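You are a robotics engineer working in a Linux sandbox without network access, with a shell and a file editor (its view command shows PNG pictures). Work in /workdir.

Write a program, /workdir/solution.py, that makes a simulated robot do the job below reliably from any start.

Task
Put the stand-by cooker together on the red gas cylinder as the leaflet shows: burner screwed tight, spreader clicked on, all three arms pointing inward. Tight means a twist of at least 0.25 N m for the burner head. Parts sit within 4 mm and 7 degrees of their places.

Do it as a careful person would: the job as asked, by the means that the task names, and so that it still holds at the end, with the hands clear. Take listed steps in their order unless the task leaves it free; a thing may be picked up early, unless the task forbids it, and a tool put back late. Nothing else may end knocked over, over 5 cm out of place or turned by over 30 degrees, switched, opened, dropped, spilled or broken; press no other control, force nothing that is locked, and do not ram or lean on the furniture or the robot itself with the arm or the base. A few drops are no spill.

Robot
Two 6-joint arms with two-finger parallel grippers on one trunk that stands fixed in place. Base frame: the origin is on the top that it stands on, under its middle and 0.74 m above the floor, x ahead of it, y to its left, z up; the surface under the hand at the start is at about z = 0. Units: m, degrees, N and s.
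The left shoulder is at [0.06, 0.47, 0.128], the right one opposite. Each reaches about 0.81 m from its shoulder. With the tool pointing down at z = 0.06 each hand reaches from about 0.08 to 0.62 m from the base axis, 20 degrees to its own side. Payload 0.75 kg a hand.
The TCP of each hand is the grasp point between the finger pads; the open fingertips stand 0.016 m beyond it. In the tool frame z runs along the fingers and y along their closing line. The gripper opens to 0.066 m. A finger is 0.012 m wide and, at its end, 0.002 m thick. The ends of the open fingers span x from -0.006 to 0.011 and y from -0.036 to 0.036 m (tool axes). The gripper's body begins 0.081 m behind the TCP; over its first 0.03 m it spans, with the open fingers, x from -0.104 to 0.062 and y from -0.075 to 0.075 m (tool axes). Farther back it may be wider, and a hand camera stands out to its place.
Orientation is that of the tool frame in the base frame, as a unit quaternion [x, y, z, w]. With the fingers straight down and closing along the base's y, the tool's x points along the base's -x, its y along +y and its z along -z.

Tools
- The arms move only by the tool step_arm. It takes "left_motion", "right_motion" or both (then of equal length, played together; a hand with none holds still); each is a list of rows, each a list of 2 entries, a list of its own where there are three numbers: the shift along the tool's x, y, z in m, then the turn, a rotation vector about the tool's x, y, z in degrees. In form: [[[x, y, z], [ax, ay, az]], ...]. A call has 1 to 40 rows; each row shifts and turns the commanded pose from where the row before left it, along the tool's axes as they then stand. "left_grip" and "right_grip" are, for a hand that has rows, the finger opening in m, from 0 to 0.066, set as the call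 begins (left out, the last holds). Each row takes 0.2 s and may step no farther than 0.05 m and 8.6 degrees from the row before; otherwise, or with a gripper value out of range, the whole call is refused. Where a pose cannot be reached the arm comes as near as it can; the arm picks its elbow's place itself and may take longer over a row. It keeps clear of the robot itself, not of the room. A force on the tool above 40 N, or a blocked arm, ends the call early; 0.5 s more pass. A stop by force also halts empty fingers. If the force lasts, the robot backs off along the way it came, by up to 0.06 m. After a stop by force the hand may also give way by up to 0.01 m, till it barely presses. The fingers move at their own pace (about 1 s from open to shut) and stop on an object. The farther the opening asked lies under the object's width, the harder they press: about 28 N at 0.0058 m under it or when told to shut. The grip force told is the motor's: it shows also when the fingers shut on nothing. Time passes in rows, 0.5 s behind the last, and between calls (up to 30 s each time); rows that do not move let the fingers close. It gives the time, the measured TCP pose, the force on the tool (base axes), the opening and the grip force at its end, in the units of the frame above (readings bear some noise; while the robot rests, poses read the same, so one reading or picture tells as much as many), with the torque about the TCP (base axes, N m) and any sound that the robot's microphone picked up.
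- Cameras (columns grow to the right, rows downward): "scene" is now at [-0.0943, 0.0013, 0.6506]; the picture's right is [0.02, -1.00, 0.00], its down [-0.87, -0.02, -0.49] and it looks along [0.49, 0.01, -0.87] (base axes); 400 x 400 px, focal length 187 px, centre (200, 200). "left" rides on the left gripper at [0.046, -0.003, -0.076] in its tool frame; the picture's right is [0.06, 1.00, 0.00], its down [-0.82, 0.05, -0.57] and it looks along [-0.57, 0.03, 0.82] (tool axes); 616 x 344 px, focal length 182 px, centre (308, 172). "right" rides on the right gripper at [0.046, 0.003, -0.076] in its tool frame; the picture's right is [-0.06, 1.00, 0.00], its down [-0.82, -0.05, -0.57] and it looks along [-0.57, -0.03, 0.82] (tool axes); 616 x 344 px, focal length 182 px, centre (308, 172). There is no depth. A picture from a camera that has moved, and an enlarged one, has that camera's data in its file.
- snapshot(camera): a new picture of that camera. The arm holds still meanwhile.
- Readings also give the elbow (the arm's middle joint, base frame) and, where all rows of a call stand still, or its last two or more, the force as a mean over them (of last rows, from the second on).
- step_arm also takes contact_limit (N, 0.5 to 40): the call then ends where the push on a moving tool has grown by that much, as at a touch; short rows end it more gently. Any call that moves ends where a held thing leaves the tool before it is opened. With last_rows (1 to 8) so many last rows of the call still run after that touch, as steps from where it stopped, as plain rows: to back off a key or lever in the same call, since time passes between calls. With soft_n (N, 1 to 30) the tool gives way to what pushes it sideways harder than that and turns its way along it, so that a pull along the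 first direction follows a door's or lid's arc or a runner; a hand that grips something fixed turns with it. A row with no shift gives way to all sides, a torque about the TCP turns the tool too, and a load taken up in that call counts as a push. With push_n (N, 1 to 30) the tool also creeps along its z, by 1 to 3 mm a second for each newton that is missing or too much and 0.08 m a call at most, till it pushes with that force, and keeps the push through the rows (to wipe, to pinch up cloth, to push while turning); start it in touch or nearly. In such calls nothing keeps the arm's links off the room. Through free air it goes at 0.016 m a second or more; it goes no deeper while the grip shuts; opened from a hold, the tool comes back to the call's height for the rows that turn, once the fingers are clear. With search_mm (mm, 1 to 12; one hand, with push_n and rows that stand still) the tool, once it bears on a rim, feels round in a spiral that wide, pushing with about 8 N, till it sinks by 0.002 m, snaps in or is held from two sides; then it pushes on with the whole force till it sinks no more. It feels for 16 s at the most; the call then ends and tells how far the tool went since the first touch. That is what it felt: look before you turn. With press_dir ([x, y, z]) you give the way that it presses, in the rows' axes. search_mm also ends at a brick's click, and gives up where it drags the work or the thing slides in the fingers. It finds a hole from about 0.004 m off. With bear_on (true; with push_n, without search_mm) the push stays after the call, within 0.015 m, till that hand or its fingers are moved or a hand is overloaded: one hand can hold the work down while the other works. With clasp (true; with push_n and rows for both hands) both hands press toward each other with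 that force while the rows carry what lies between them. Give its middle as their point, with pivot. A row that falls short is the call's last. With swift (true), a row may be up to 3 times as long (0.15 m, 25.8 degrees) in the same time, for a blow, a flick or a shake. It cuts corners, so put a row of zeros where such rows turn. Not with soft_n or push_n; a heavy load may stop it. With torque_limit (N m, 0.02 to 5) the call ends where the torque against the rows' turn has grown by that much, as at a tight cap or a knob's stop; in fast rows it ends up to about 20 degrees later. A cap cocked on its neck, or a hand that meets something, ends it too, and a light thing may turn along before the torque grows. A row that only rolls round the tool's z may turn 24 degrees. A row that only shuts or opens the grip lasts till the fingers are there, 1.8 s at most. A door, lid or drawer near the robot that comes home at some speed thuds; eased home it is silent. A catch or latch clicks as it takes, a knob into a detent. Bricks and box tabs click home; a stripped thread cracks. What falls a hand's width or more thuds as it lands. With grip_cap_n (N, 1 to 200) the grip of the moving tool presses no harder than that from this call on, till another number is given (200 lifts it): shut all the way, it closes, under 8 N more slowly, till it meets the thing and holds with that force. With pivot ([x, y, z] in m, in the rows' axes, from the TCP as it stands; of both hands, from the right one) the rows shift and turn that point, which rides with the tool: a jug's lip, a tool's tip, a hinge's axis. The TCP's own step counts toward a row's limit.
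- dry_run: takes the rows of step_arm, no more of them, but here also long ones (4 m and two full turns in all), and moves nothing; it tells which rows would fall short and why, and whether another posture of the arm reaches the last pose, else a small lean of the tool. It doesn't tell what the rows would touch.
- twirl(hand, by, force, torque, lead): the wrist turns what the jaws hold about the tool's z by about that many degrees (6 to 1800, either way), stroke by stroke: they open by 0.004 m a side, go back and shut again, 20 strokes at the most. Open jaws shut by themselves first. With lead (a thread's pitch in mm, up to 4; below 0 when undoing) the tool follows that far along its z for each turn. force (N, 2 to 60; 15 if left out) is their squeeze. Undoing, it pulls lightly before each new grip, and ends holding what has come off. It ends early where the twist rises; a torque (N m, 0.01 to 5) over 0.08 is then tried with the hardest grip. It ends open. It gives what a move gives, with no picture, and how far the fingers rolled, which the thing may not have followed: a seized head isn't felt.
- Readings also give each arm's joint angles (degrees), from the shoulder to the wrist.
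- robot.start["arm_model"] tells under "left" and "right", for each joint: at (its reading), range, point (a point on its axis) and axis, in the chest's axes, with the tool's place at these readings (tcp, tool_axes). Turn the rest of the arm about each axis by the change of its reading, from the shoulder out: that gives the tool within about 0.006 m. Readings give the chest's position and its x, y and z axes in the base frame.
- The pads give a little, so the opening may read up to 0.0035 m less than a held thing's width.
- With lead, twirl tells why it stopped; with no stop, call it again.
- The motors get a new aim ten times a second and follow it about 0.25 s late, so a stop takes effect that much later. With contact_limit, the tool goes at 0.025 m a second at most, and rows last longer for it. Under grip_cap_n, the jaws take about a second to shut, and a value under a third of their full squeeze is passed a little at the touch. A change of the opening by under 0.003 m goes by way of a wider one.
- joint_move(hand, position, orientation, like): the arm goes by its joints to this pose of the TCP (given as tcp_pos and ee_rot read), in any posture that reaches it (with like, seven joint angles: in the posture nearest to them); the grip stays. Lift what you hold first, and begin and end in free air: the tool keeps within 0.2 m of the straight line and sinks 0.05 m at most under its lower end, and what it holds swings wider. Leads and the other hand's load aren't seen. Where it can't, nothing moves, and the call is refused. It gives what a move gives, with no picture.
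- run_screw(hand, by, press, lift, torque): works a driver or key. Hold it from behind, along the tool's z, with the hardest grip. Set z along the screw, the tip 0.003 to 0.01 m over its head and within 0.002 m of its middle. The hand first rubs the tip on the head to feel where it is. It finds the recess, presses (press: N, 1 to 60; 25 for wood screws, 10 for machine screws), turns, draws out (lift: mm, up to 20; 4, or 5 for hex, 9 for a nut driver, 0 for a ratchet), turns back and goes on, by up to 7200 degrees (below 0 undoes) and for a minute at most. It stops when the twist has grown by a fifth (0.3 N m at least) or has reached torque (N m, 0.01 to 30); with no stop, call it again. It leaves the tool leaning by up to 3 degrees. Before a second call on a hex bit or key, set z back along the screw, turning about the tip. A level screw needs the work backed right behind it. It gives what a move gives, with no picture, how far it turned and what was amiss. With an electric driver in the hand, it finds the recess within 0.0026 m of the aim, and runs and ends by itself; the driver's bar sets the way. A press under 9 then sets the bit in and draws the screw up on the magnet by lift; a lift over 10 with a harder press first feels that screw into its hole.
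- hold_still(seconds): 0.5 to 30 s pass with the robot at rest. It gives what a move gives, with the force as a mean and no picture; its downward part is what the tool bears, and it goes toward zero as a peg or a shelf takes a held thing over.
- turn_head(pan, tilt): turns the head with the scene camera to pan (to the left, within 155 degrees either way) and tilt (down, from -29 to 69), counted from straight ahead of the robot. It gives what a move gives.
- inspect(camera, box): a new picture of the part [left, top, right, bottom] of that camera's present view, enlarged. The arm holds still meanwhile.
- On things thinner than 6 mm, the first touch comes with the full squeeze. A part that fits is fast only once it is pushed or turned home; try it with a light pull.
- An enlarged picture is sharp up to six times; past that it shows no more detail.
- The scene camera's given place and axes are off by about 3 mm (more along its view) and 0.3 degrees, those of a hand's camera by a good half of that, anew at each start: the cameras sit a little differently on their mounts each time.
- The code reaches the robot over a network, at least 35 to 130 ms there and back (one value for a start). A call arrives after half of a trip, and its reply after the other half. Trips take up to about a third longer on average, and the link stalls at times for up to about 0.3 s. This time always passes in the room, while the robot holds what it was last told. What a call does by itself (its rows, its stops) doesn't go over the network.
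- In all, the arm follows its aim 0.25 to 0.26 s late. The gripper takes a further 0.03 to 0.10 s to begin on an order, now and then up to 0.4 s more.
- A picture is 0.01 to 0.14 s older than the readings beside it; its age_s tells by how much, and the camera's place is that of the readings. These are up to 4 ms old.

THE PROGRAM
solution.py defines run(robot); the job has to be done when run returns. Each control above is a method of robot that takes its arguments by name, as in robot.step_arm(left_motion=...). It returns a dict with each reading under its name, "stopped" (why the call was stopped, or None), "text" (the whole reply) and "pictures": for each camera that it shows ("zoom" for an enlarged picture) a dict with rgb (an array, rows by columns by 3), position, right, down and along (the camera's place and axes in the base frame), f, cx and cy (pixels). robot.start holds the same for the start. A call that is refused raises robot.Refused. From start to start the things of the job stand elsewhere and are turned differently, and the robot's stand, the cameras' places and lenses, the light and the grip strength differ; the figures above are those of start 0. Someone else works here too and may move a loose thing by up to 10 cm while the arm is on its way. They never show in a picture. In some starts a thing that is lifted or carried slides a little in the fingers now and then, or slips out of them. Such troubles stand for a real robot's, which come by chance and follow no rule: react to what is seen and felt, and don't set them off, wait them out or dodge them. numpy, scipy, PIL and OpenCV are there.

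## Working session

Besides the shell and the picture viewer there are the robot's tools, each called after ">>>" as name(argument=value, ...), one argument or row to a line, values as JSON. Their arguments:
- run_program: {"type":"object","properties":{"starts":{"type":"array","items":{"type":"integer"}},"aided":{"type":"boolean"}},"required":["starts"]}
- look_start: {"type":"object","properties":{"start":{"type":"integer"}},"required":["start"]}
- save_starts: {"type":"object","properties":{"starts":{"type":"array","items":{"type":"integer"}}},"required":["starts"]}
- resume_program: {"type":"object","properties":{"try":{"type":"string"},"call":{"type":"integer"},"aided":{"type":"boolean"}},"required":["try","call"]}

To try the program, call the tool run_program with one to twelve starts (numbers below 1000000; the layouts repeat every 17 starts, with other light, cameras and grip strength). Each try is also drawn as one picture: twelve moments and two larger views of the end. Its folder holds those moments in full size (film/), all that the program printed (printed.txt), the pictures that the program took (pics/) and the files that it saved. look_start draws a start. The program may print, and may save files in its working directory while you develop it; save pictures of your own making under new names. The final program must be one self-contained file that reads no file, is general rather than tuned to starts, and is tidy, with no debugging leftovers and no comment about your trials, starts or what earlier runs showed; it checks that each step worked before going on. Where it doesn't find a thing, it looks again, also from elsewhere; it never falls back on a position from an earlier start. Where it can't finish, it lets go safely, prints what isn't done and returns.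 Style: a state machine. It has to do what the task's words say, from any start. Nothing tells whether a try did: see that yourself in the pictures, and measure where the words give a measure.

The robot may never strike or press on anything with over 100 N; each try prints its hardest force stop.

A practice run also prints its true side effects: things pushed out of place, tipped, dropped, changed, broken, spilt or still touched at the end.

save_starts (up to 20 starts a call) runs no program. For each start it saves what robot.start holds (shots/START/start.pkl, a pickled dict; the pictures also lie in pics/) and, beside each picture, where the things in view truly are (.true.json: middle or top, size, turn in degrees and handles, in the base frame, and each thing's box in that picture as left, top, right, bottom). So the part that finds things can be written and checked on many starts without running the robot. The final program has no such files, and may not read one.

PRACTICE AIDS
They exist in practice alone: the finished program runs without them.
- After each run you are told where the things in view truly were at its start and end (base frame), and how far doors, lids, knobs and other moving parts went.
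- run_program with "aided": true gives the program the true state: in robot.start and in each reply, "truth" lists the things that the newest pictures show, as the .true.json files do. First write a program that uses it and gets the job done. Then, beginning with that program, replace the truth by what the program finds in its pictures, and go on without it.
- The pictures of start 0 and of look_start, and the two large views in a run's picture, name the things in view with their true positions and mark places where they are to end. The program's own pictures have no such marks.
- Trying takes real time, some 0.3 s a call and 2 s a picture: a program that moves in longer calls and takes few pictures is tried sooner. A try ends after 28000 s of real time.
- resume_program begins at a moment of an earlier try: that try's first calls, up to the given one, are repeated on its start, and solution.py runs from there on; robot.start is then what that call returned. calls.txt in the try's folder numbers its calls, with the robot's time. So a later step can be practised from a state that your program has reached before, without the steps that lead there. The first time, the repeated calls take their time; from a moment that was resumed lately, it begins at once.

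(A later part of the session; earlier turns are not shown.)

```bash
cd /workdir; cat dev/p3_parts.py dev/p4_fit.py
```

```text
def make_cylinder():
    body = [(56, 14.4), (68, 17.8), (77.5, 22.1), (85.8, 25.9), (89.6, 33.1), (91, 42), (90.7, 85), (88.9, 96.4),
            (84.4, 104.5), (77.5, 111.4), (68.2, 117.5), (55.9, 121.6), (41.4, 124.9), (24, 126.8), (0, 127.5)]
    s = Shape().lathe(body, RED, step=2.5, weight=0.5, sides=32)
    s.lathe([(12, 126), (12, 158), (0, 158)], ANY, sides=12).lathe([(4.6, 158), (4.3, 178), (0, 178)], ANY, sides=8)
    s.block(0, 102, r=90).block(0, 115, r=78).block(0, 126, r=56).block(0, 154, r=58).block(0, 178, r=12)
    for k in range(3):
        T = turn('z', 120 * k) @ shift(75 * MM)
        s.prism(rectangle(8.2, 7), 116, 158, RED, T, caps=(1,), lid=rectangle(5.5, 4.5)).block(100, 158, 8, 7, T=T)
        s.prism(rectangle(5.5, 4.5)[::-1], 157, 158, ANY, T, caps=(1,), lid=(), weight=1.5)
    return s


def make_shield():
    profile = [(6, 0), (28.5, 0), (56, 19), (56, 33), (54, 33), (54, 20), (28, 2), (6, 2), (6, 0)]
    return Shape(GREY_HUE).lathe(profile, GREY, step=2.5, sides=32).block(0, 12, r=42).block(10, 33, r=56)


def make_head():
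    profile = [(0, 0), (9.7, 0), (9.7, 25), (26, 37), (26, 57), (4, 57), (4, 63), (0, 63)]
    return Shape(GREY_HUE).lathe(profile, GREY).block(0, 63, r=10).block(30, 57, r=26)


def make_spreader():
    s = Shape(BRASS_HUE).lathe([(0, 0), (20.4, 0), (20.4, 8.7)], BRASS, weight=0.5).block(0, 12, r=22)
    return s.lathe([(0, 8.7), (21.9, 8.7), (21.9, 11.6), (0, 11.6)], BRASS)


def make_arm():
    """A pot support arm: its foot at the origin, its bar along x."""
    profile = [(5, 94.5), (12.5, 101.3), (42, 106), (42, 115), (-1.7, 115), (-5, 111.7), (-5, 0), (5, 0)]
    s = Shape().prism(profile, -4, 4, DARK, turn('x', 90))
    return s.block(0, 115, 5, 4).block(103, 115, 23.5, 4, T=shift(18.5 * MM))


def make_holder():
    T = shift(14 * MM)
    s = Shape().prism(rectangle(45.7, 85.7), 0, 12, ANY, T, step=4, weight=0.5).block(0, 12, 45, 85, T=T)
    for y in (-55, 0, 55):
        T = shift(y=y * MM)
        s.prism(rectangle(11, 10), 12, 51, ANY, T, step=2.5, weight=0.5, caps=(1,), lid=rectangle(5.5, 4.5))
        s.block(0, 51, 11, 10, T=T)
    return s


def make_leaflet():
    """The leaflet's printed face, leaning back from its foot; other leaflets may stand beside it."""
    T = turn('y', 20)
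    return Shape().prism(rectangle(0.5, 210), 0, 282, ANY, T, step=8).block(0, 290, 100, 700, T=T @ shift(0.1))


def make_stand():
    """The robot's own fixed parts: the head's pole and the arms' bases."""
    s = Shape().block(0, 700, r=30).block(0, 70, r=50)
    for y in (-0.47, 0.47):
        s.block(0, 150, r=60, T=shift(0.06, y)).block(0, 20, r=95, T=shift(0.06, y))
    return s


def make_fingers(width):
    s = Shape()
    tip = [(-2.2, 0.3, 1.3, 16.5), (7.9, 0.3, 1.3, 16.5), (19.4, 2.8, 21.4, -37), (-18.4, 3.9, 21.4, -37)]
    root = [(20, 4, 26, -36), (-19, 4, 23, -37), (27, 5, 29, -42), (27, 5, 29, -52), (-26, 5, 29, -52), (20, 6, 27, -72), (-20, 6, 27, -72)]
    for side, (corners, weight) in itertools.product((-1, 1), ((tip, 1), (root, 0))):
        s.hull([(x, side * (y + width / 2 / MM), z) for x, *ys, z in corners for y in ys], DARK, 1.0, weight)
    s.edges = s.edges[s.edges[:, 2] > -30 * MM]
    return s


def hand_balls(width):
    """Balls (x, y, z, radius) in the tool's frame that take in the fingers, the gripper and its cameras."""
    levels = [(16, -3, 8, 2), (3, -7, 11, 6), (-10, -10, 14, 11), (-23, -14, 17, 16), (-37, -19, 20, 23), (-50, -26, 27, 29), (-68, -20, 20, 27)]
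    fingers = [(x, side * (width / 2 / MM + y), z, 0) for z, x0, x1, thick in levels
               for x in (x0, (x0 + x1) / 2, x1) for y in (thick / 6, thick) for side in (-1, 1)]
    rail = [(0, y, -92, 21) for y in range(-60, 61, 20)]
    cameras = [(50, 0, -84, 14), (30, 0, -88, 10), (-80, -12, -120, 25), (-80, 12, -120, 25), (-45, 0, -130, 22)]
    return np.array(fingers + rail + cameras + [(0, 0, z, 36) for z in (-120, -145, -170, -200)]) * MM


# ---------------------------------------------------------------------------- fitting shapes to pictures

class Body:
    """Something with an uncertain pose T in the frame of its parent; doubt is in mm and degrees."""

    def __init__(self, shape, T, doubt=None, parent=None):
        self.shape, self.parent = shape, parent
        self.expect(T, doubt)

    def expect(self, T, doubt=None):
        self.T, self.prior = T.copy(), T.copy()
        self.doubt = None
        if doubt is not None:
            shifts, turns = (np.maximum(np.ones(3) * d, 1e-3) for d in doubt)
            self.doubt = np.r_[shifts * MM, turns * DEG]
        return self

    def place(self, T, parent=...):
        """Puts the body at a pose in the base frame, if told so with a new parent."""
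        if parent is not ...:
            self.parent = parent
        self.expect(T if self.parent is None else inv(self.parent.world) @ T)

    @property
    def world(self):
        return self.T if self.parent is None else self.parent.world @ self.T

    @property
    def chain(self):
        return [self] + ([] if self.parent is None else self.parent.chain)

    @property
    def surprise(self):
        """The pose's departure from the expected one, in standard deviations."""
        D = inv(self.prior) @ self.T
        return np.r_[D[:3, 3], rotvec(D)] / self.doubt


def camera_pose(picture):
    T = pose(picture['position'])
    T[:3, :3] = Rotation.from_matrix(np.stack([picture[k] for k in ('right', 'down', 'along')], 1)).as_matrix()
    return T


def sample(image, pixels):
    """The image's values at pixel positions of any shape."""
    flat = (pixels.reshape(-1, 2) - 0.5).astype(np.float32)
    padded = np.vstack([flat, np.zeros((-len(flat) % 256, 2), np.float32)]).reshape(-1, 256, 2)
    values = cv2.remap(image, padded, None, cv2.INTER_LINEAR, borderMode=cv2.BORDER_CONSTANT)
    return values.reshape(len(padded) * 256, -1)[:len(flat)].reshape(pixels.shape[:-1] + (-1,))


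class View:
    """A picture, and the body that carried its camera."""

    def __init__(self, picture, carrier, mount):
        self.rgb, self.f = picture['rgb'], picture['f']
        self.centre = np.array([picture['cx'], picture['cy']])
        self.size = np.array(self.rgb.shape[1::-1])
        self.carrier, self.mount = carrier, mount
        self._slopes = {}

    @property
    def camera(self):
        return self.carrier.world @ self.mount

    def reduced(self, scale):
        rgb = cv2.resize(self.rgb, None, fx=scale, fy=scale, interpolation=cv2.INTER_AREA)
        cx, cy = self.centre * scale
        return View(dict(rgb=rgb, f=self.f * scale, cx=cx, cy=cy), self.carrier, self.mount)

    def pixels(self, local):
        return self.centre + self.f * local[..., :2] / np.maximum(local[..., 2:], 1e-3)

    def project(self, points):
        return self.pixels(apply(inv(self.camera), points))

    def holds(self, pixels, border=3):
        return ((pixels > border) & (pixels < self.size - border)).all(-1)

    def on_plane(self, pixels, height):
        """Where the sight lines through pixels meet a level plane."""
        C = self.camera
        rays = np.concatenate([(pixels - self.centre) / self.f, np.ones_like(pixels[..., :1])], -1) @ C[:3, :3].T
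        return C[:3, 3] + rays * (height - C[2, 3]) / np.minimum(rays[..., 2:], -1e-3)

    def contrast(self, pixels, normals, tones, blur=1.0):
        """How clear an edge with these normals is at these pixels: (0 to 1, steepness)."""
        if blur not in self._slopes:
            smooth = cv2.GaussianBlur(self.rgb.astype(np.float32), (0, 0), blur)
            self._slopes[blur] = (cv2.Sobel(smooth, -1, 1, 0, scale=blur / 8), cv2.Sobel(smooth, -1, 0, 1, scale=blur / 8),
                                  cv2.GaussianBlur(smooth.mean(2), (0, 0), 2 * blur))
        gx, gy, light = (sample(image, pixels) for image in self._slopes[blur])
        nx, ny = normals[..., :1].astype(np.float32), normals[..., 1:].astype(np.float32)
        across = gx * nx + gy * ny
        steep = np.sqrt(dot(across, across))
        along = gx * ny - gy * nx
        clear = np.maximum(steep - 1.5 * np.sqrt(dot(along, along)) - 0.4, 0) / (light[..., 0] + 30)
        agrees = np.clip(1 - 2 * dot(across, tones.astype(np.float32)) / (steep + 1e-6), 0.3, 1)
        return agrees * clear / (clear + 0.03), steep

    def outline(self, body, others=(), border=-40):
        """The rows of a body's outline that this camera sees, with other bodies in the way."""
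        to_camera = inv(self.camera)
        rows = body.shape.outline(apply(inv(body.world), self.camera[:3, 3]))
        local = apply(to_camera @ body.world, rows[:, :3])
        seen = (local[:, 2] > 0.01) & self.holds(self.pixels(local), border)
        for other in {body, *others}:
            if other.shape is not None and seen.any():
                seen[seen] = ~hidden(local[seen], apply(to_camera @ other.world, other.shape.triangles))
        return rows[seen]

    def marks(self, T, rows):
        """Pixels, pixel normals and depths of outline rows when their body is at T."""
        T = inv(self.camera) @ T
        local = apply(T, rows[:, :3])
        return self.pixels(local), unit((rows[:, 3:6] @ T[:3, :3].T)[:, :2]), local[:, 2]

    def edges_near(self, pixels, normals, tones, reach):
        """Up to four edges across each mark: their offsets along its normal and their clearness."""
        stride = max(1.0, reach / 12)
        offsets = np.arange(-np.ceil(reach / stride) - 1, np.ceil(reach / stride) + 2) * stride
        clear, steep = self.contrast(pixels[:, None] + offsets[:, None] * normals[:, None], normals[:, None],
                                     tones[:, None], 1.0 if stride < 1.6 else 2.0)
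        before, here, after = steep[:, :-2], steep[:, 1:-1], steep[:, 2:]
        clear = clear[:, 1:-1] * (here > before) * (here >= after) * self.holds(pixels)[:, None]
        peaks = offsets[1:-1] + stride * np.clip((after - before) / (2 * (2 * here - before - after) + 1e-6), -1, 1)
        best = np.argsort(-clear * np.exp(-(peaks / reach) ** 2), axis=1)[:, :4]
        return np.take_along_axis(peaks, best, 1), np.take_along_axis(clear, best, 1)

    def match(self, body, others=(), slack=0.5 * MM):
        """The share of a body's visible outline that lies on edges; a little outline counts for less."""
        rows = self.outline(body, others)
        pixels, normals, depth = self.marks(body.world, rows)
        weights = rows[:, 9] * self.holds(pixels)
        if weights.sum() < 5:
            return 0.0
        width = np.hypot(0.9, slack * self.f / depth)[:, None]
        offsets, clear = self.edges_near(pixels, normals, rows[:, 6:9], max(3.0, 2 * width.max()))
        return (np.minimum(2 * clear, 1) * np.exp(-0.5 * (offsets / width) ** 2)).max(1) @ weights / max(weights.sum(), 50)

    def tint(self, hue):
        """How well each pixel has a hue."""
        red, green, blue = np.moveaxis(np.log(cv2.GaussianBlur(self.rgb, (0, 0), 1).astype(np.float32) + 8), 2, 0)
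        return np.prod([np.clip(0.5 + np.minimum(value - low, high - value) / 0.12, 0, 1)
                        for value, (low, high) in zip((red - green, green - blue), hue)], axis=0)

    def likeness(self, body, others=()):
        """The match of a body's outline, weighed by how its hue stands out from what is round it."""
        match = self.match(body, others)
        if not body.shape.hue or not match:
            return match
        middle, masks = body.shape.middle, np.zeros((3, *self.rgb.shape[:2]), np.uint8)
        for mask, scale in zip(masks, (0.9, 1.15, 1.5)):
            pixels = self.project(apply(body.world, middle + scale * (body.shape.corners - middle)))
            cv2.fillConvexPoly(mask, cv2.convexHull(np.clip(pixels, -5000, 5000).astype(np.int32)), 1)
        for other in others:
            local = apply(inv(self.camera) @ other.world, other.shape.triangles)
            nearer = (local[:, :, 2].min(1) > 0.005) & (local[:, :, 2].max(1) < apply(inv(self.camera) @ body.world, middle)[2])
            for triangle in self.pixels(local[nearer]).astype(np.int32):
                for mask in masks:
                    cv2.fillConvexPoly(mask, triangle, 0)
        tint = self.tint(body.shape.hue)
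        inside, outside = ((tint * mask).sum() / (mask.sum() + 20) for mask in (masks[0], masks[2] > masks[1]))
        return match * (0.5 + 0.7 * min(inside, 0.7) / 0.7 - 0.4 * outside)


def fit(sightings, others=(), spreads=(4, 2, 1, 0.5), trust=1.0):
    """Moves the uncertain bodies and camera carriers till outlines lie on edges.

    sightings are (view, body) pairs; spreads tell, round by round, how far off (mm) an edge may be."""
    free = list(dict.fromkeys(b for view, body in sightings for b in body.chain + view.carrier.chain if b.doubt is not None))
    others = [*others, *(body for _, body in sightings)]
    for spread in spreads:
        found = []
        for view, body in sightings:
            rows = view.outline(body, others)
            if len(rows) < 5:
                continue
            pixels, normals, depth = view.marks(body.world, rows)
            scale = MM * view.f / depth
            width = np.hypot(0.8, spread * scale)
            offsets, clear = view.edges_near(pixels, normals, rows[:, 6:9], max(3.0, 2.5 * np.median(width)))
            found.append((view, body, rows, normals, dot(pixels, normals)[:, None] + offsets, clear, width, np.hypot(1.0, 0.3 * scale)))
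        for _ in range(4):
            doubts = np.concatenate([b.doubt for b in free])
            H, g = np.diag(doubts ** -2.0), -np.concatenate([b.surprise for b in free]) / doubts
            for view, body, rows, normals, targets, clear, width, noise in found:
                C, points = view.camera, apply(body.world, rows[:, :3])
                local = apply(inv(C), points)
                misses = targets - dot(view.pixels(local), normals)[:, None]
                votes = clear * np.exp(-0.5 * (misses / width[:, None]) ** 2)
                votes /= votes.sum(1, keepdims=True) + 0.2
                slope = np.c_[normals, -dot(normals, local[:, :2]) / local[:, 2]] * view.f / local[:, 2:] @ C[:3, :3].T
                J = np.zeros((len(rows), len(g)))
                for k, b in enumerate(free):
                    sign = (b in body.chain) - (b in view.carrier.chain)
                    if sign:
                        W = b.world
                        J[:, 6 * k:6 * k + 6] = sign * np.c_[slope @ W[:3, :3], np.cross(points - W[:3, 3], slope) @ W[:3, :3]]
                weights = trust * rows[:, 9] / (noise * np.maximum(noise, width))
                H += J.T @ (J * (weights * votes.sum(1))[:, None])
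                g += J.T @ (weights * dot(votes, misses))
            step = np.linalg.solve(H, g).reshape(-1, 6)
            for b, d in zip(free, step):
                b.T = b.T @ pose(d[:3], d[3:])


# ---------------------------------------------------------------------------- searching in pictures

class Sieve:
    """A reduced picture's edges, sorted by their direction, for trying an outline at very many poses."""

    WAYS = 16

    def __init__(self, view, pixels_apart):
        self.view, self.maps = view.reduced(min(1.0, 2.0 / pixels_apart)), {}

    def _map(self, tone):
        if tone not in self.maps:
            pixels = np.moveaxis(np.indices(self.view.size), 0, -1) + 0.5
            ways = np.arange(self.WAYS) * 2 * np.pi / self.WAYS
            clear = np.array([self.view.contrast(pixels, np.array([np.cos(a), np.sin(a)]), np.array(tone))[0] for a in ways])
            clutter = cv2.GaussianBlur(clear.mean(0), (0, 0), 4)
            self.maps[tone] = np.pad(clear - clutter, ((0, 0), (1, 1), (1, 1)))
        return self.maps[tone]

    def scores(self, T, rows, shifts, marks=80):
        """How well outline rows lie on edges when their body, at T, is shifted by each of some shifts."""
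        rows = rows[np.linspace(0, len(rows) - 1, min(marks, len(rows))).astype(int)]
        to_camera = inv(self.view.camera)
        normals = self.view.marks(T, rows)[1]
        ways = np.round(np.arctan2(normals[:, 1], normals[:, 0]) / (2 * np.pi) * self.WAYS).astype(int) % self.WAYS
        points, shifts = apply(to_camera @ T, rows[:, :3]), shifts @ to_camera[:3, :3].T
        scale = self.view.f / np.maximum(points[:, 2:] + shifts[:, 2], 0.01)
        u, v = (np.clip((points[:, k, None] + shifts[:, k]) * scale + self.view.centre[k] + 1, 0, self.view.size[k] + 1).astype(int)
                for k in (0, 1))
        return sum(row[9] * self._map(tuple(row[6:9]))[ways[i], u[i], v[i]] for i, row in enumerate(rows)) / rows[:, 9].sum()


def leaders(scores, places, apart, count):
    """Indices of the best scores whose places lie apart."""
    chosen, scores = [], np.array(scores)
    while len(chosen) < count and scores.max() > 0:
        chosen.append(scores.argmax())
        scores[np.linalg.norm(places - places[chosen[-1]], axis=1) < apart] = 0
    return chosen


def grid(*ranges):
    """All combinations of values within +-reach at a step, for (reach, step) pairs."""
    values = [np.arange(-round(reach / step), round(reach / step) + 1) * step for reach, step in ranges]
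    return np.stack(np.meshgrid(*values), -1).reshape(-1, len(ranges))


def sweep(view, shape, poses, shifts, step, doubt, others=(), count=6):
    """Tries a shape at some poses, each shifted by each of the shifts (a step apart).

    Gives the best few as (likeness, fitted body), the best first."""
    local = apply(inv(view.camera) @ pose(apply(poses[0], shape.middle)), shifts)
    seen = (local[:, 2] > 0.02) & view.holds(view.pixels(local), -10)
    if not seen.any():
        return []
    shifts, local, depth = shifts[seen], local[seen], np.median(local[seen, 2])
    sieve = Sieve(view, step * view.f / depth)
    scores = np.zeros((len(poses), len(shifts)))
    cells = np.unique(np.round((shifts - shifts.mean(0)) / (0.3 * depth)), axis=0, return_inverse=True)[1].ravel()
    for cell in range(cells.max() + 1):
        middle = shifts[cells == cell].mean(0)
        for k, T in enumerate(poses):
            rows = view.outline(Body(shape, pose(middle) @ T), () if cells.any() else others, -400 if cells.any() else -40)
            if len(rows) > 10:
                scores[k, cells == cell] = sieve.scores(pose(middle) @ T, rows, shifts[cells == cell] - middle)
    if shape.hue:
        tint = cv2.GaussianBlur(sieve.view.tint(shape.hue), (0, 0), 0.01 * sieve.view.f / depth)
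        scores *= 0.4 + sample(tint, sieve.view.pixels(local))[:, 0]
    k, i = np.unravel_index(np.argsort(-scores, axis=None)[:4000], scores.shape)
    marks = np.array([apply(T, shape.middle + np.diag(shape.corners.max(0) - shape.middle)) for T in poses])[k] + shifts[i, None]
    results = []
    for j in leaders(scores[k, i], marks.reshape(len(k), -1), 5 * step, count):
        body = Body(shape, pose(shifts[i[j]]) @ poses[k[j]], doubt)
        fit([(view, body)], others, (0.7 * step / MM, 0.4 * step / MM, 0.2 * step / MM))
        results.append((view.likeness(body, others), body))
    return sorted(results, key=lambda result: -result[0])


def orient(view, body, others=(), reach=8.0):
    """Finds how a hand's camera is truly turned, to within reach degrees, from a body that it sees."""
    hand, C, rows = view.carrier, view.camera, view.outline(body, others)
    if len(rows) < 20:
        return 0.0
    sight = C @ aligning(UP, apply(inv(C) @ body.world, rows[:, :3].mean(0)))
    swings = grid((reach, 0.8), (reach, 0.8), (0.6 * reach, 1.6))
    turned = [sight @ pose(rotvec=swing * DEG) @ inv(sight) for swing in swings]
    sieve = Sieve(view, 0.8 * DEG * view.f)
    scores = [sieve.scores(T @ body.world, rows, np.zeros((1, 3)))[0] for T in turned]
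    start, doubt, body.doubt, results = hand.T, body.doubt, None, []
    for i in leaders(scores, swings * [1, 1, 0.5], 1.6, 4):
        hand.T = inv(turned[i]) @ start
        fit([(view, body)], others, (5, 3, 2, 1.5, 1, 0.5))
        results.append((view.match(body, others), hand.T))
    body.doubt = doubt
    score, hand.T = max(results, key=lambda result: result[0], default=(0.0, start))
    return score
```

```bash
cd /workdir; cat dev/p5_kin.py dev/p6_hand.py dev/p7_plan.py
```

```text
# ---------------------------------------------------------------------------- arm kinematics

def turns(axis, degrees):
    """Rotation matrices about one axis for an array of angles."""
    c, s = np.cos(np.asarray(degrees) * DEG), np.sin(np.asarray(degrees) * DEG)
    k = 'xyz'.index(axis)
    i, j = (k + 1) % 3, (k + 2) % 3
    R = np.zeros(c.shape + (3, 3))
    R[..., k, k], R[..., i, i], R[..., j, j], R[..., j, i], R[..., i, j] = 1, c, c, s, -s
    return R


def downward(yaw=0.0, lean=0.0):
    """Fingers down, the camera's back toward the heading yaw; a lean swings the fingertips that way."""
    return turn('z', yaw) @ turn('y', 180 - lean)


class Linkage:
    """One arm's six joints (degrees): waist, shoulder, elbow, forearm roll, wrist pitch, wrist roll."""

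    def __init__(self, model, chest):
        points = np.array(model['point'])
        self.limits = np.array(model['range'])[[0, 1, 3, 4, 5, 6]]
        self.shoulder = points[1] + chest
        self.side = np.sign(model['axis'][0][2])
        upper = points[3] - points[1]
        self.upper, self.fore = np.linalg.norm(upper), np.linalg.norm(points[5] - points[3])
        self.tool = np.linalg.norm(model['tcp'] - points[5])
        self.crook = angle(upper, UP) * np.sign(model['at'][1] + 11) - model['at'][1]

    def links(self, q):
        """Elbow, wrist and tool pose for joint angles (or for rows of them)."""
        q = np.moveaxis(np.asarray(q, float), -1, 0)
        waist = turns('z', self.side * q[0])
        elbow = self.shoulder + (waist @ turns('y', q[1] + self.crook))[..., 2] * self.upper
        forearm = waist @ turns('y', q[1] + q[2] - 90)
        wrist = elbow + forearm[..., 0] * self.fore
        T = np.zeros(q[0].shape + (4, 4))
        T[..., :3, :3] = forearm @ turns('x', self.side * q[3]) @ turns('y', q[4]) @ turns('x', self.side * q[5]) @ turns('y', 90)
        T[..., :3, 3], T[..., 3, 3] = wrist + T[..., :3, 2] * self.tool, 1
        return elbow, wrist, T

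    def forward(self, q):
        return self.links(q)[2]

    def inverse(self, T):
        """Joint angles (elbow up, wrist bent down) for tool poses; out of reach, the elbow gets under its limit."""
        d = T[..., :3, 3] - T[..., :3, 2] * self.tool - self.shoulder
        out, far = np.hypot(d[..., 0], d[..., 1]), np.linalg.norm(d, axis=-1)
        cos = (far ** 2 - self.upper ** 2 - self.fore ** 2) / (2 * self.upper * self.fore)
        bend = np.arccos(np.clip(cos, -1, 1))
        waist = np.arctan2(d[..., 1], d[..., 0]) / DEG
        shoulder = (np.arctan2(out, d[..., 2]) - np.arctan2(self.fore * np.sin(bend), self.upper + self.fore * np.cos(bend))) / DEG - self.crook
        elbow = bend / DEG + self.crook
        W = np.swapaxes(turns('z', waist) @ turns('y', shoulder + elbow - 90), -1, -2) @ T[..., :3, :3] @ turns('y', -90)
        return np.stack([self.side * waist, shoulder, elbow - 1000 * np.maximum(cos - 1, 0),
                         self.side * np.arctan2(W[..., 1, 0], -W[..., 2, 0]) / DEG, np.arccos(np.clip(W[..., 0, 0], -1, 1)) / DEG,
                         self.side * np.arctan2(W[..., 0, 1], W[..., 0, 2]) / DEG], -1)


# ---------------------------------------------------------------------------- the hands

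class Setback(Exception):
    """A step did not go as it should."""


def zoom_box(pixels, size, margin=6):
    """The part of a picture, of the picture's proportions, that takes in these pixels."""
    low, high = np.clip(pixels.min(0) - margin, 0, size), np.clip(pixels.max(0) + margin, 0, size)
    span = size * np.clip(((high - low) / size).max(), 1 / 6, 1)
    corner = np.clip((low + high - span) / 2, 0, size - span)
    return [int(round(v)) for v in (*corner, *(corner + span))]


class HeadCamera:
    """The camera on the pole."""

    def __init__(self, robot):
        self.robot, self.body, self.whole = robot, Body(None, np.eye(4)), None

    def face(self, pan, tilt):
        self.robot.turn_head(pan=pan, tilt=tilt)
        picture = self.robot.snapshot(camera='scene')['pictures']['scene']
        self.whole = View(picture, self.body, camera_pose(picture))

    def view(self, points):
        box = zoom_box(self.whole.project(points), self.whole.size)
        picture = self.robot.inspect(camera='scene', box=box)['pictures']['zoom']
        return View(picture, self.body, camera_pose(picture))


class Hand:
    """One arm with its gripper and camera.  Poses are true ones; joint angles are as they are read."""

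    TRIM_DOUBT = np.array([1.5, 1.0, 1.0, 2.5, 2.0, 3.5, 1.0, 1.0, 2.0, 8.0, 8.0, 1.5])
    PARK = np.array([5.0, -37, 102, 0, 114, 5])
    STUCK = 0.06  # a joint isn't asked to move by fewer degrees

    def __init__(self, robot, name):
        self.robot, self.name, self.reply = robot, name, robot.start
        self.linkage = Linkage(robot.start['arm_model'][name], robot.start['chest position'])
        self.trim = np.zeros(12)  # joint offsets (degrees), shifts of tool and base (mm)
        self.lags = np.outer([-1, 1], [0.13, 0.8, 0.4, 0.3, 0.25, 0.2])  # aim less reading, going down and up
        self.aim, self.adrift, self.parked = self.reading, True, False
        self.picture = robot.start['pictures'][name]
        self.mount = self.read_mount = inv(self.reading) @ camera_pose(self.picture)
        self.body = Body(None, self.pose)

    def value(self, key):
        return self.reply[f'{self.name}_{key}']

    @property
    def reading(self):
        return pose(self.value('tcp_pos'), Rotation.from_quat(self.value('ee_rot')).as_rotvec())

    @property
    def joints(self):
        return self.linkage.inverse(self.reading)

    @property
    def pose(self):
        return self.pose_at(self.joints)

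    @property
    def twist(self):
        """The torque with which the wrist turns what it holds."""
        return -np.dot(self.value('moment'), self.pose[:3, 2])

    def pose_at(self, q, trim=None):
        trim = self.trim if trim is None else trim
        return pose(trim[9:] * MM) @ self.linkage.forward(q + trim[:6]) @ pose(trim[6:9] * MM)

    def joints_for(self, T):
        return self.linkage.inverse(pose(-self.trim[9:] * MM) @ T @ pose(-self.trim[6:9] * MM)) - self.trim[:6]

    def balls_at(self, q, balls):
        """Where the forearm and some balls that ride on the tool are, for rows of joint angles."""
        elbow, wrist, T = self.linkage.links(q + self.trim[:6])
        riders = (balls[:, :3] + self.trim[6:9] * MM) @ np.swapaxes(T[..., :3, :3], -1, -2) + T[..., None, :3, 3]
        forearm = wrist[..., None, :] + np.linspace(0.12, 1, 7)[:, None] * (elbow - wrist)[..., None, :]
        centres = np.concatenate([riders, forearm], -2) + self.trim[9:] * MM
        radii = np.broadcast_to(np.r_[balls[:, 3], np.full(7, 0.036)][:, None], centres.shape[:-1] + (1,))
        return np.concatenate([centres, radii], -1)

    # ---- seeing

    def view(self, points=None):
        """A new picture, enlarged round the points if some are given."""
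        if points is None:
            picture = self.robot.snapshot(camera=self.name)['pictures'][self.name]
        else:
            whole = View(self.picture, self.body, self.mount)
            box = zoom_box(whole.project(points), whole.size)
            picture = self.robot.inspect(camera=self.name, box=box)['pictures']['zoom']
        self.body.shape = make_fingers(self.value('width'))
        return View(picture, self.body, self.mount)

    def calibrate(self, looks, body):
        """Learns how the hand truly stands from (view, joint angles) pairs that show a body and the open fingers.

        Gives the worst miss (mm) that remains."""
        fingers = Body(self.body.shape, np.eye(4), (2, 0.1))
        for view, _ in looks:
            view.carrier, view.mount = Body(None, np.eye(4)), self.read_mount
        fit([(view, fingers) for view, _ in looks], spreads=(3, 2, 1.5, 1, 0.5, 0.3))
        self.mount = inv(fingers.T) @ self.read_mount
        fixes, centre = [], apply(body.T, body.shape.middle)

        def misses(trim):
            errors = [self.pose_at(q, trim) @ inv(T) for q, T in fixes]
            return np.array([np.r_[(apply(E, centre) - centre) / MM, rotvec(E) / DEG / 0.3] for E in errors])

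        for view, q in looks:
            view.carrier, view.mount = Body(fingers.shape, self.pose_at(q), (10, 4)), self.mount
            if orient(view, body, [view.carrier]) > 0.45:
                fixes.append((q, view.carrier.T))
                self.trim = least_squares(lambda t: np.r_[t / self.TRIM_DOUBT, misses(t).ravel()], self.trim).x
        self.body.T = self.pose
        return np.abs(misses(self.trim)).max() if len(fixes) > 2 else np.inf

    # ---- moving

    def call(self, control, **arguments):
        self.reply = getattr(self.robot, control)(**arguments)
        self.body.T = self.pose
        return self.reply['stopped']

    def play(self, aims, grip=None, **options):
        """Commands these poses, a row each; tells why the arm stopped early, if it did."""
        rows = []
        for T in aims:
            count = int(max(np.array(gap(self.aim, T)) / (0.048, 8.4))) + 1
            for k in range(count):
                D = inv(self.aim) @ between(self.aim, T, 1 / (count - k))
                rows.append([D[:3, 3].tolist(), (rotvec(D) / DEG).tolist()])
                self.aim = self.aim @ D
        if grip is not None:
            options[f'{self.name}_grip'] = grip
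        for first in range(0, len(rows), 40):
            stopped = self.call('step_arm', **{f'{self.name}_motion': rows[first:first + 40]}, **options)
            if stopped or 'push_n' in options:
                self.aim, self.adrift = self.reading, True
                return stopped
        return None

    def rest(self, rows=3, **options):
        return self.play([self.aim] * rows, **options)

    def grip(self, width):
        self.rest(1, grip=width)
        return self.value('width')

    def resync(self):
        """Sets the commanded pose outright, as it isn't known exactly after a touch."""
        self.call('joint_move', hand=self.name, position=self.aim[:3, 3].tolist(), like=list(self.value('joint angles')),
                  orientation=Rotation.from_matrix(self.aim[:3, :3]).as_quat().tolist())
        self.adrift = False

    def glide(self, route, stride, pause=1, learn=False, **options):
        """Moves evenly along joint waypoints, leading each joint by the lag that its friction causes."""
        before = self.joints
        route = np.array([before, *route])
        fine = np.vstack([before, *(np.linspace(a, b, 21)[1:] for a, b in zip(route, route[1:]))])
        tools = self.linkage.forward(fine)
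        turned = Rotation.from_matrix(np.swapaxes(tools[:-1, :3, :3], 1, 2) @ tools[1:, :3, :3]).magnitude() / DEG
        shifted = np.linalg.norm(np.diff(tools[:, :3, 3], axis=0), axis=1)
        effort = np.r_[0, np.cumsum(np.maximum(shifted / stride, turned / 7.0) + 1e-9)]
        count = int(np.ceil(effort[-1])) + 1
        paces = np.cumsum(np.r_[0.5, np.ones(count - 2), 0.5]) * effort[-1] / (count - 1)
        aims, stuck, way = [], before, np.zeros(6)
        for q in np.array([np.interp(paces, effort, column) for column in fine.T]).T:
            moves = np.abs(q - stuck) > self.STUCK
            way, stuck = np.where(moves, np.sign(q - stuck), way), np.where(moves, q, stuck)
            aims.append(self.linkage.forward(q + self.lags.mean(0) + way * (self.lags[1] - self.lags[0]) / 2))
        self.parked = False
        stopped = self.play(aims + aims[-1:] * pause, **options)
        if learn and not stopped:
            after, goal = self.joints, route[-1]
            for j in np.nonzero(way)[0]:
                side, moved = int(way[j] > 0), abs(after[j] - before[j]) > 0.05
                change = goal[j] - after[j] if moved else way[j] * np.clip(abs(goal[j] - after[j]), 0.06, 0.2)
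                self.lags[side, j] = np.clip(self.lags[side, j] + 0.8 * np.clip(change, -0.6, 0.6), -1.8, 1.8)
        return stopped

    def follow(self, route, stride=0.035, pause=3, **options):
        stopped = self.glide(route, stride, pause, **options)
        if stopped:
            raise Setback(f'the {self.name} hand was stopped: {stopped}')

    def straight(self, T):
        """Joint waypoints that take the tool straight to a pose."""
        return self.joints_for(np.array([between(self.pose, T, share) for share in np.linspace(0, 1, 5)[1:]]))

    def line(self, T, stride=0.008, **options):
        self.follow(self.straight(T), stride, **options)

    def slopes(self, point):
        """How far a degree of each joint moves a point of the tool."""
        q = self.joints
        return (self.pose_at(q + 0.1 * np.eye(6)) - self.pose_at(q))[:, :3] @ np.r_[point, 1] / 0.1

    def centre(self, point, target, within, tries=6):
        """Brings a point of the tool over a target, mostly by the joints that stick the least."""
        for _ in range(tries):
            miss = target - apply(self.pose, point)
            level = abs(miss[2]) < 1.5 * MM
            if level and np.linalg.norm(miss[:2]) < within:
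                return
            ease, axes = ([1, 0, 0.1, 0.8, 1.5, 0], 2) if level else ([1, 0.5, 0.1, 0.8, 1.5, 0], 3)
            change = ease * (np.linalg.pinv(self.slopes(point).T[:axes] * ease, 0.02) @ miss[:axes])
            self.follow([self.joints + change], 0.004, pause=2, learn=True)

    def dip(self, point, depth):
        """Lowers a point of the tool by the shoulder alone, so that no other joint breaks loose."""
        first = self.linkage.inverse(self.aim)
        last = first.copy()
        last[1] = self.joints[1] - depth / self.slopes(point)[1, 2] + self.lags[1, 1]
        stopped = self.play(self.linkage.forward(np.vstack([np.linspace(first, last, 6)[1:], last, last])))
        if stopped:
            raise Setback(f'the {self.name} hand was stopped: {stopped}')


# ---------------------------------------------------------------------------- finding a way

class Room:
    """What a hand has to keep clear of: bodies, and a floor that stands for all low things.

    Bare points (the fingers, what they hold) may be given a lower floor than balls."""

    FAR, FLOOR = 0.05, 0.045

    def __init__(self, bodies, floor=FLOOR):
        self.floor = floor
        self.blocks = [(body.world @ T, half, r) for body in bodies for T, half, r in body.shape.blocks]

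    def clearance(self, balls):
        """The least distance to anything, for each set of balls."""
        flat = balls.reshape(-1, 4)
        least = np.minimum(flat[:, 2] - np.where(flat[:, 3] > 0, self.FLOOR, self.floor), self.FAR + flat[:, 3])
        x, y = np.ascontiguousarray(flat[:, :2].T)
        for T, half, r in self.blocks:
            reach = np.abs(T[:2, :3]) @ (half + [r, r, 0]) + self.FAR + 0.036
            near = np.nonzero((np.abs(x - T[0, 3]) < reach[0]) & (np.abs(y - T[1, 3]) < reach[1]))[0]
            a, b, c = (np.abs(apply(inv(T), flat[near, :3])) - half).T
            side = np.hypot(np.maximum(a, 0), np.maximum(b, 0)) + np.minimum(np.maximum(a, b), 0) - r
            distance = np.hypot(np.maximum(side, 0), np.maximum(c, 0)) + np.minimum(np.maximum(side, c), 0)
            least[near] = np.minimum(least[near], distance)
        return (least - flat[:, 3]).reshape(balls.shape[:-1]).min(-1)


def strain(q):
    """How ill a posture suits fine work: 0 for a good one, infinite past the joints' limits."""
    shoulder, elbow, roll, pitch, spin = (q[..., j] for j in range(1, 6))
    excess = [(65 - elbow) / 18, (pitch - 112) / 8, (35 - pitch) / 10, (np.abs(roll) - 65) / 25, (np.abs(spin) - 150) / 15]
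    allowed = ((elbow > 20) & (elbow < 150) & (shoulder > -75) & (shoulder < 85) & (pitch > 12) & (pitch < 123)
               & (np.abs(roll) < 125) & (np.abs(spin) < 171))
    return np.where(allowed, (np.maximum(excess, 0) ** 2).sum(0), np.inf)


def crowding(clearance, wanted=0.016):
    """The cost of working so near to other things."""
    return np.where(clearance > 2.5 * MM, (np.maximum(wanted - clearance, 0) / 0.006) ** 2, np.inf)


def find_route(start, goal, clearance, margin=0.02):
    """Joint waypoints from start to goal that keep a margin, or as much of it as the ends allow."""
    weights = np.array([8, 8, 6, 3, 3, 1.5]) * MM  # about how far a degree moves the hand

    def length(a, b):
        return np.linalg.norm((a - b) * weights, axis=-1)

    ends = clearance(np.array([start, goal]))

    def free(a, b):
        q = np.linspace(a, b, int(length(a, b) / 0.015) + 2)
        needed = np.minimum(np.minimum(ends[0] + 0.15 * length(q, start), ends[1] + 0.15 * length(q, goal)) - 3 * MM, margin)
        return (clearance(q) >= needed).all()

    if free(start, goal):
        return [goal]
    dice = np.random.default_rng(0)
    for spread in (0.5, 1.0, 1.5, 2.0):
        shares = np.clip(dice.uniform(-0.3, 1.3, (160, 1)), 0, 1)
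        vias = start + shares * (goal - start) + spread * (dice.normal(size=(160, 6)) * [8, 10, 12, 8, 12, 10] - [0, 14, 0, 0, 0, 0])
        vias = vias[np.isfinite(strain(vias))]
        vias = vias[clearance(vias) > margin]
        firsts = [v for v in vias[np.argsort(length(vias, start))[:40]] if free(start, v)]
        lasts = [v for v in vias[np.argsort(length(vias, goal))[:40]] if free(v, goal)]
        pairs = sorted(itertools.product(firsts, lasts), key=lambda p: length(start, p[0]) + length(*p) + length(p[1], goal))
        for a, b in pairs[:60]:
            if free(a, b):
                return [a, b, goal]
    raise Setback('no free way was found')


def looking(point, distance, yaw, lean):
    """A tool pose whose camera has a point at this distance, in the clear beyond the fingertips."""
    return pose(point) @ downward(yaw, lean) @ shift(0.24 * distance - 0.046, 0, 0.076 - distance)
```

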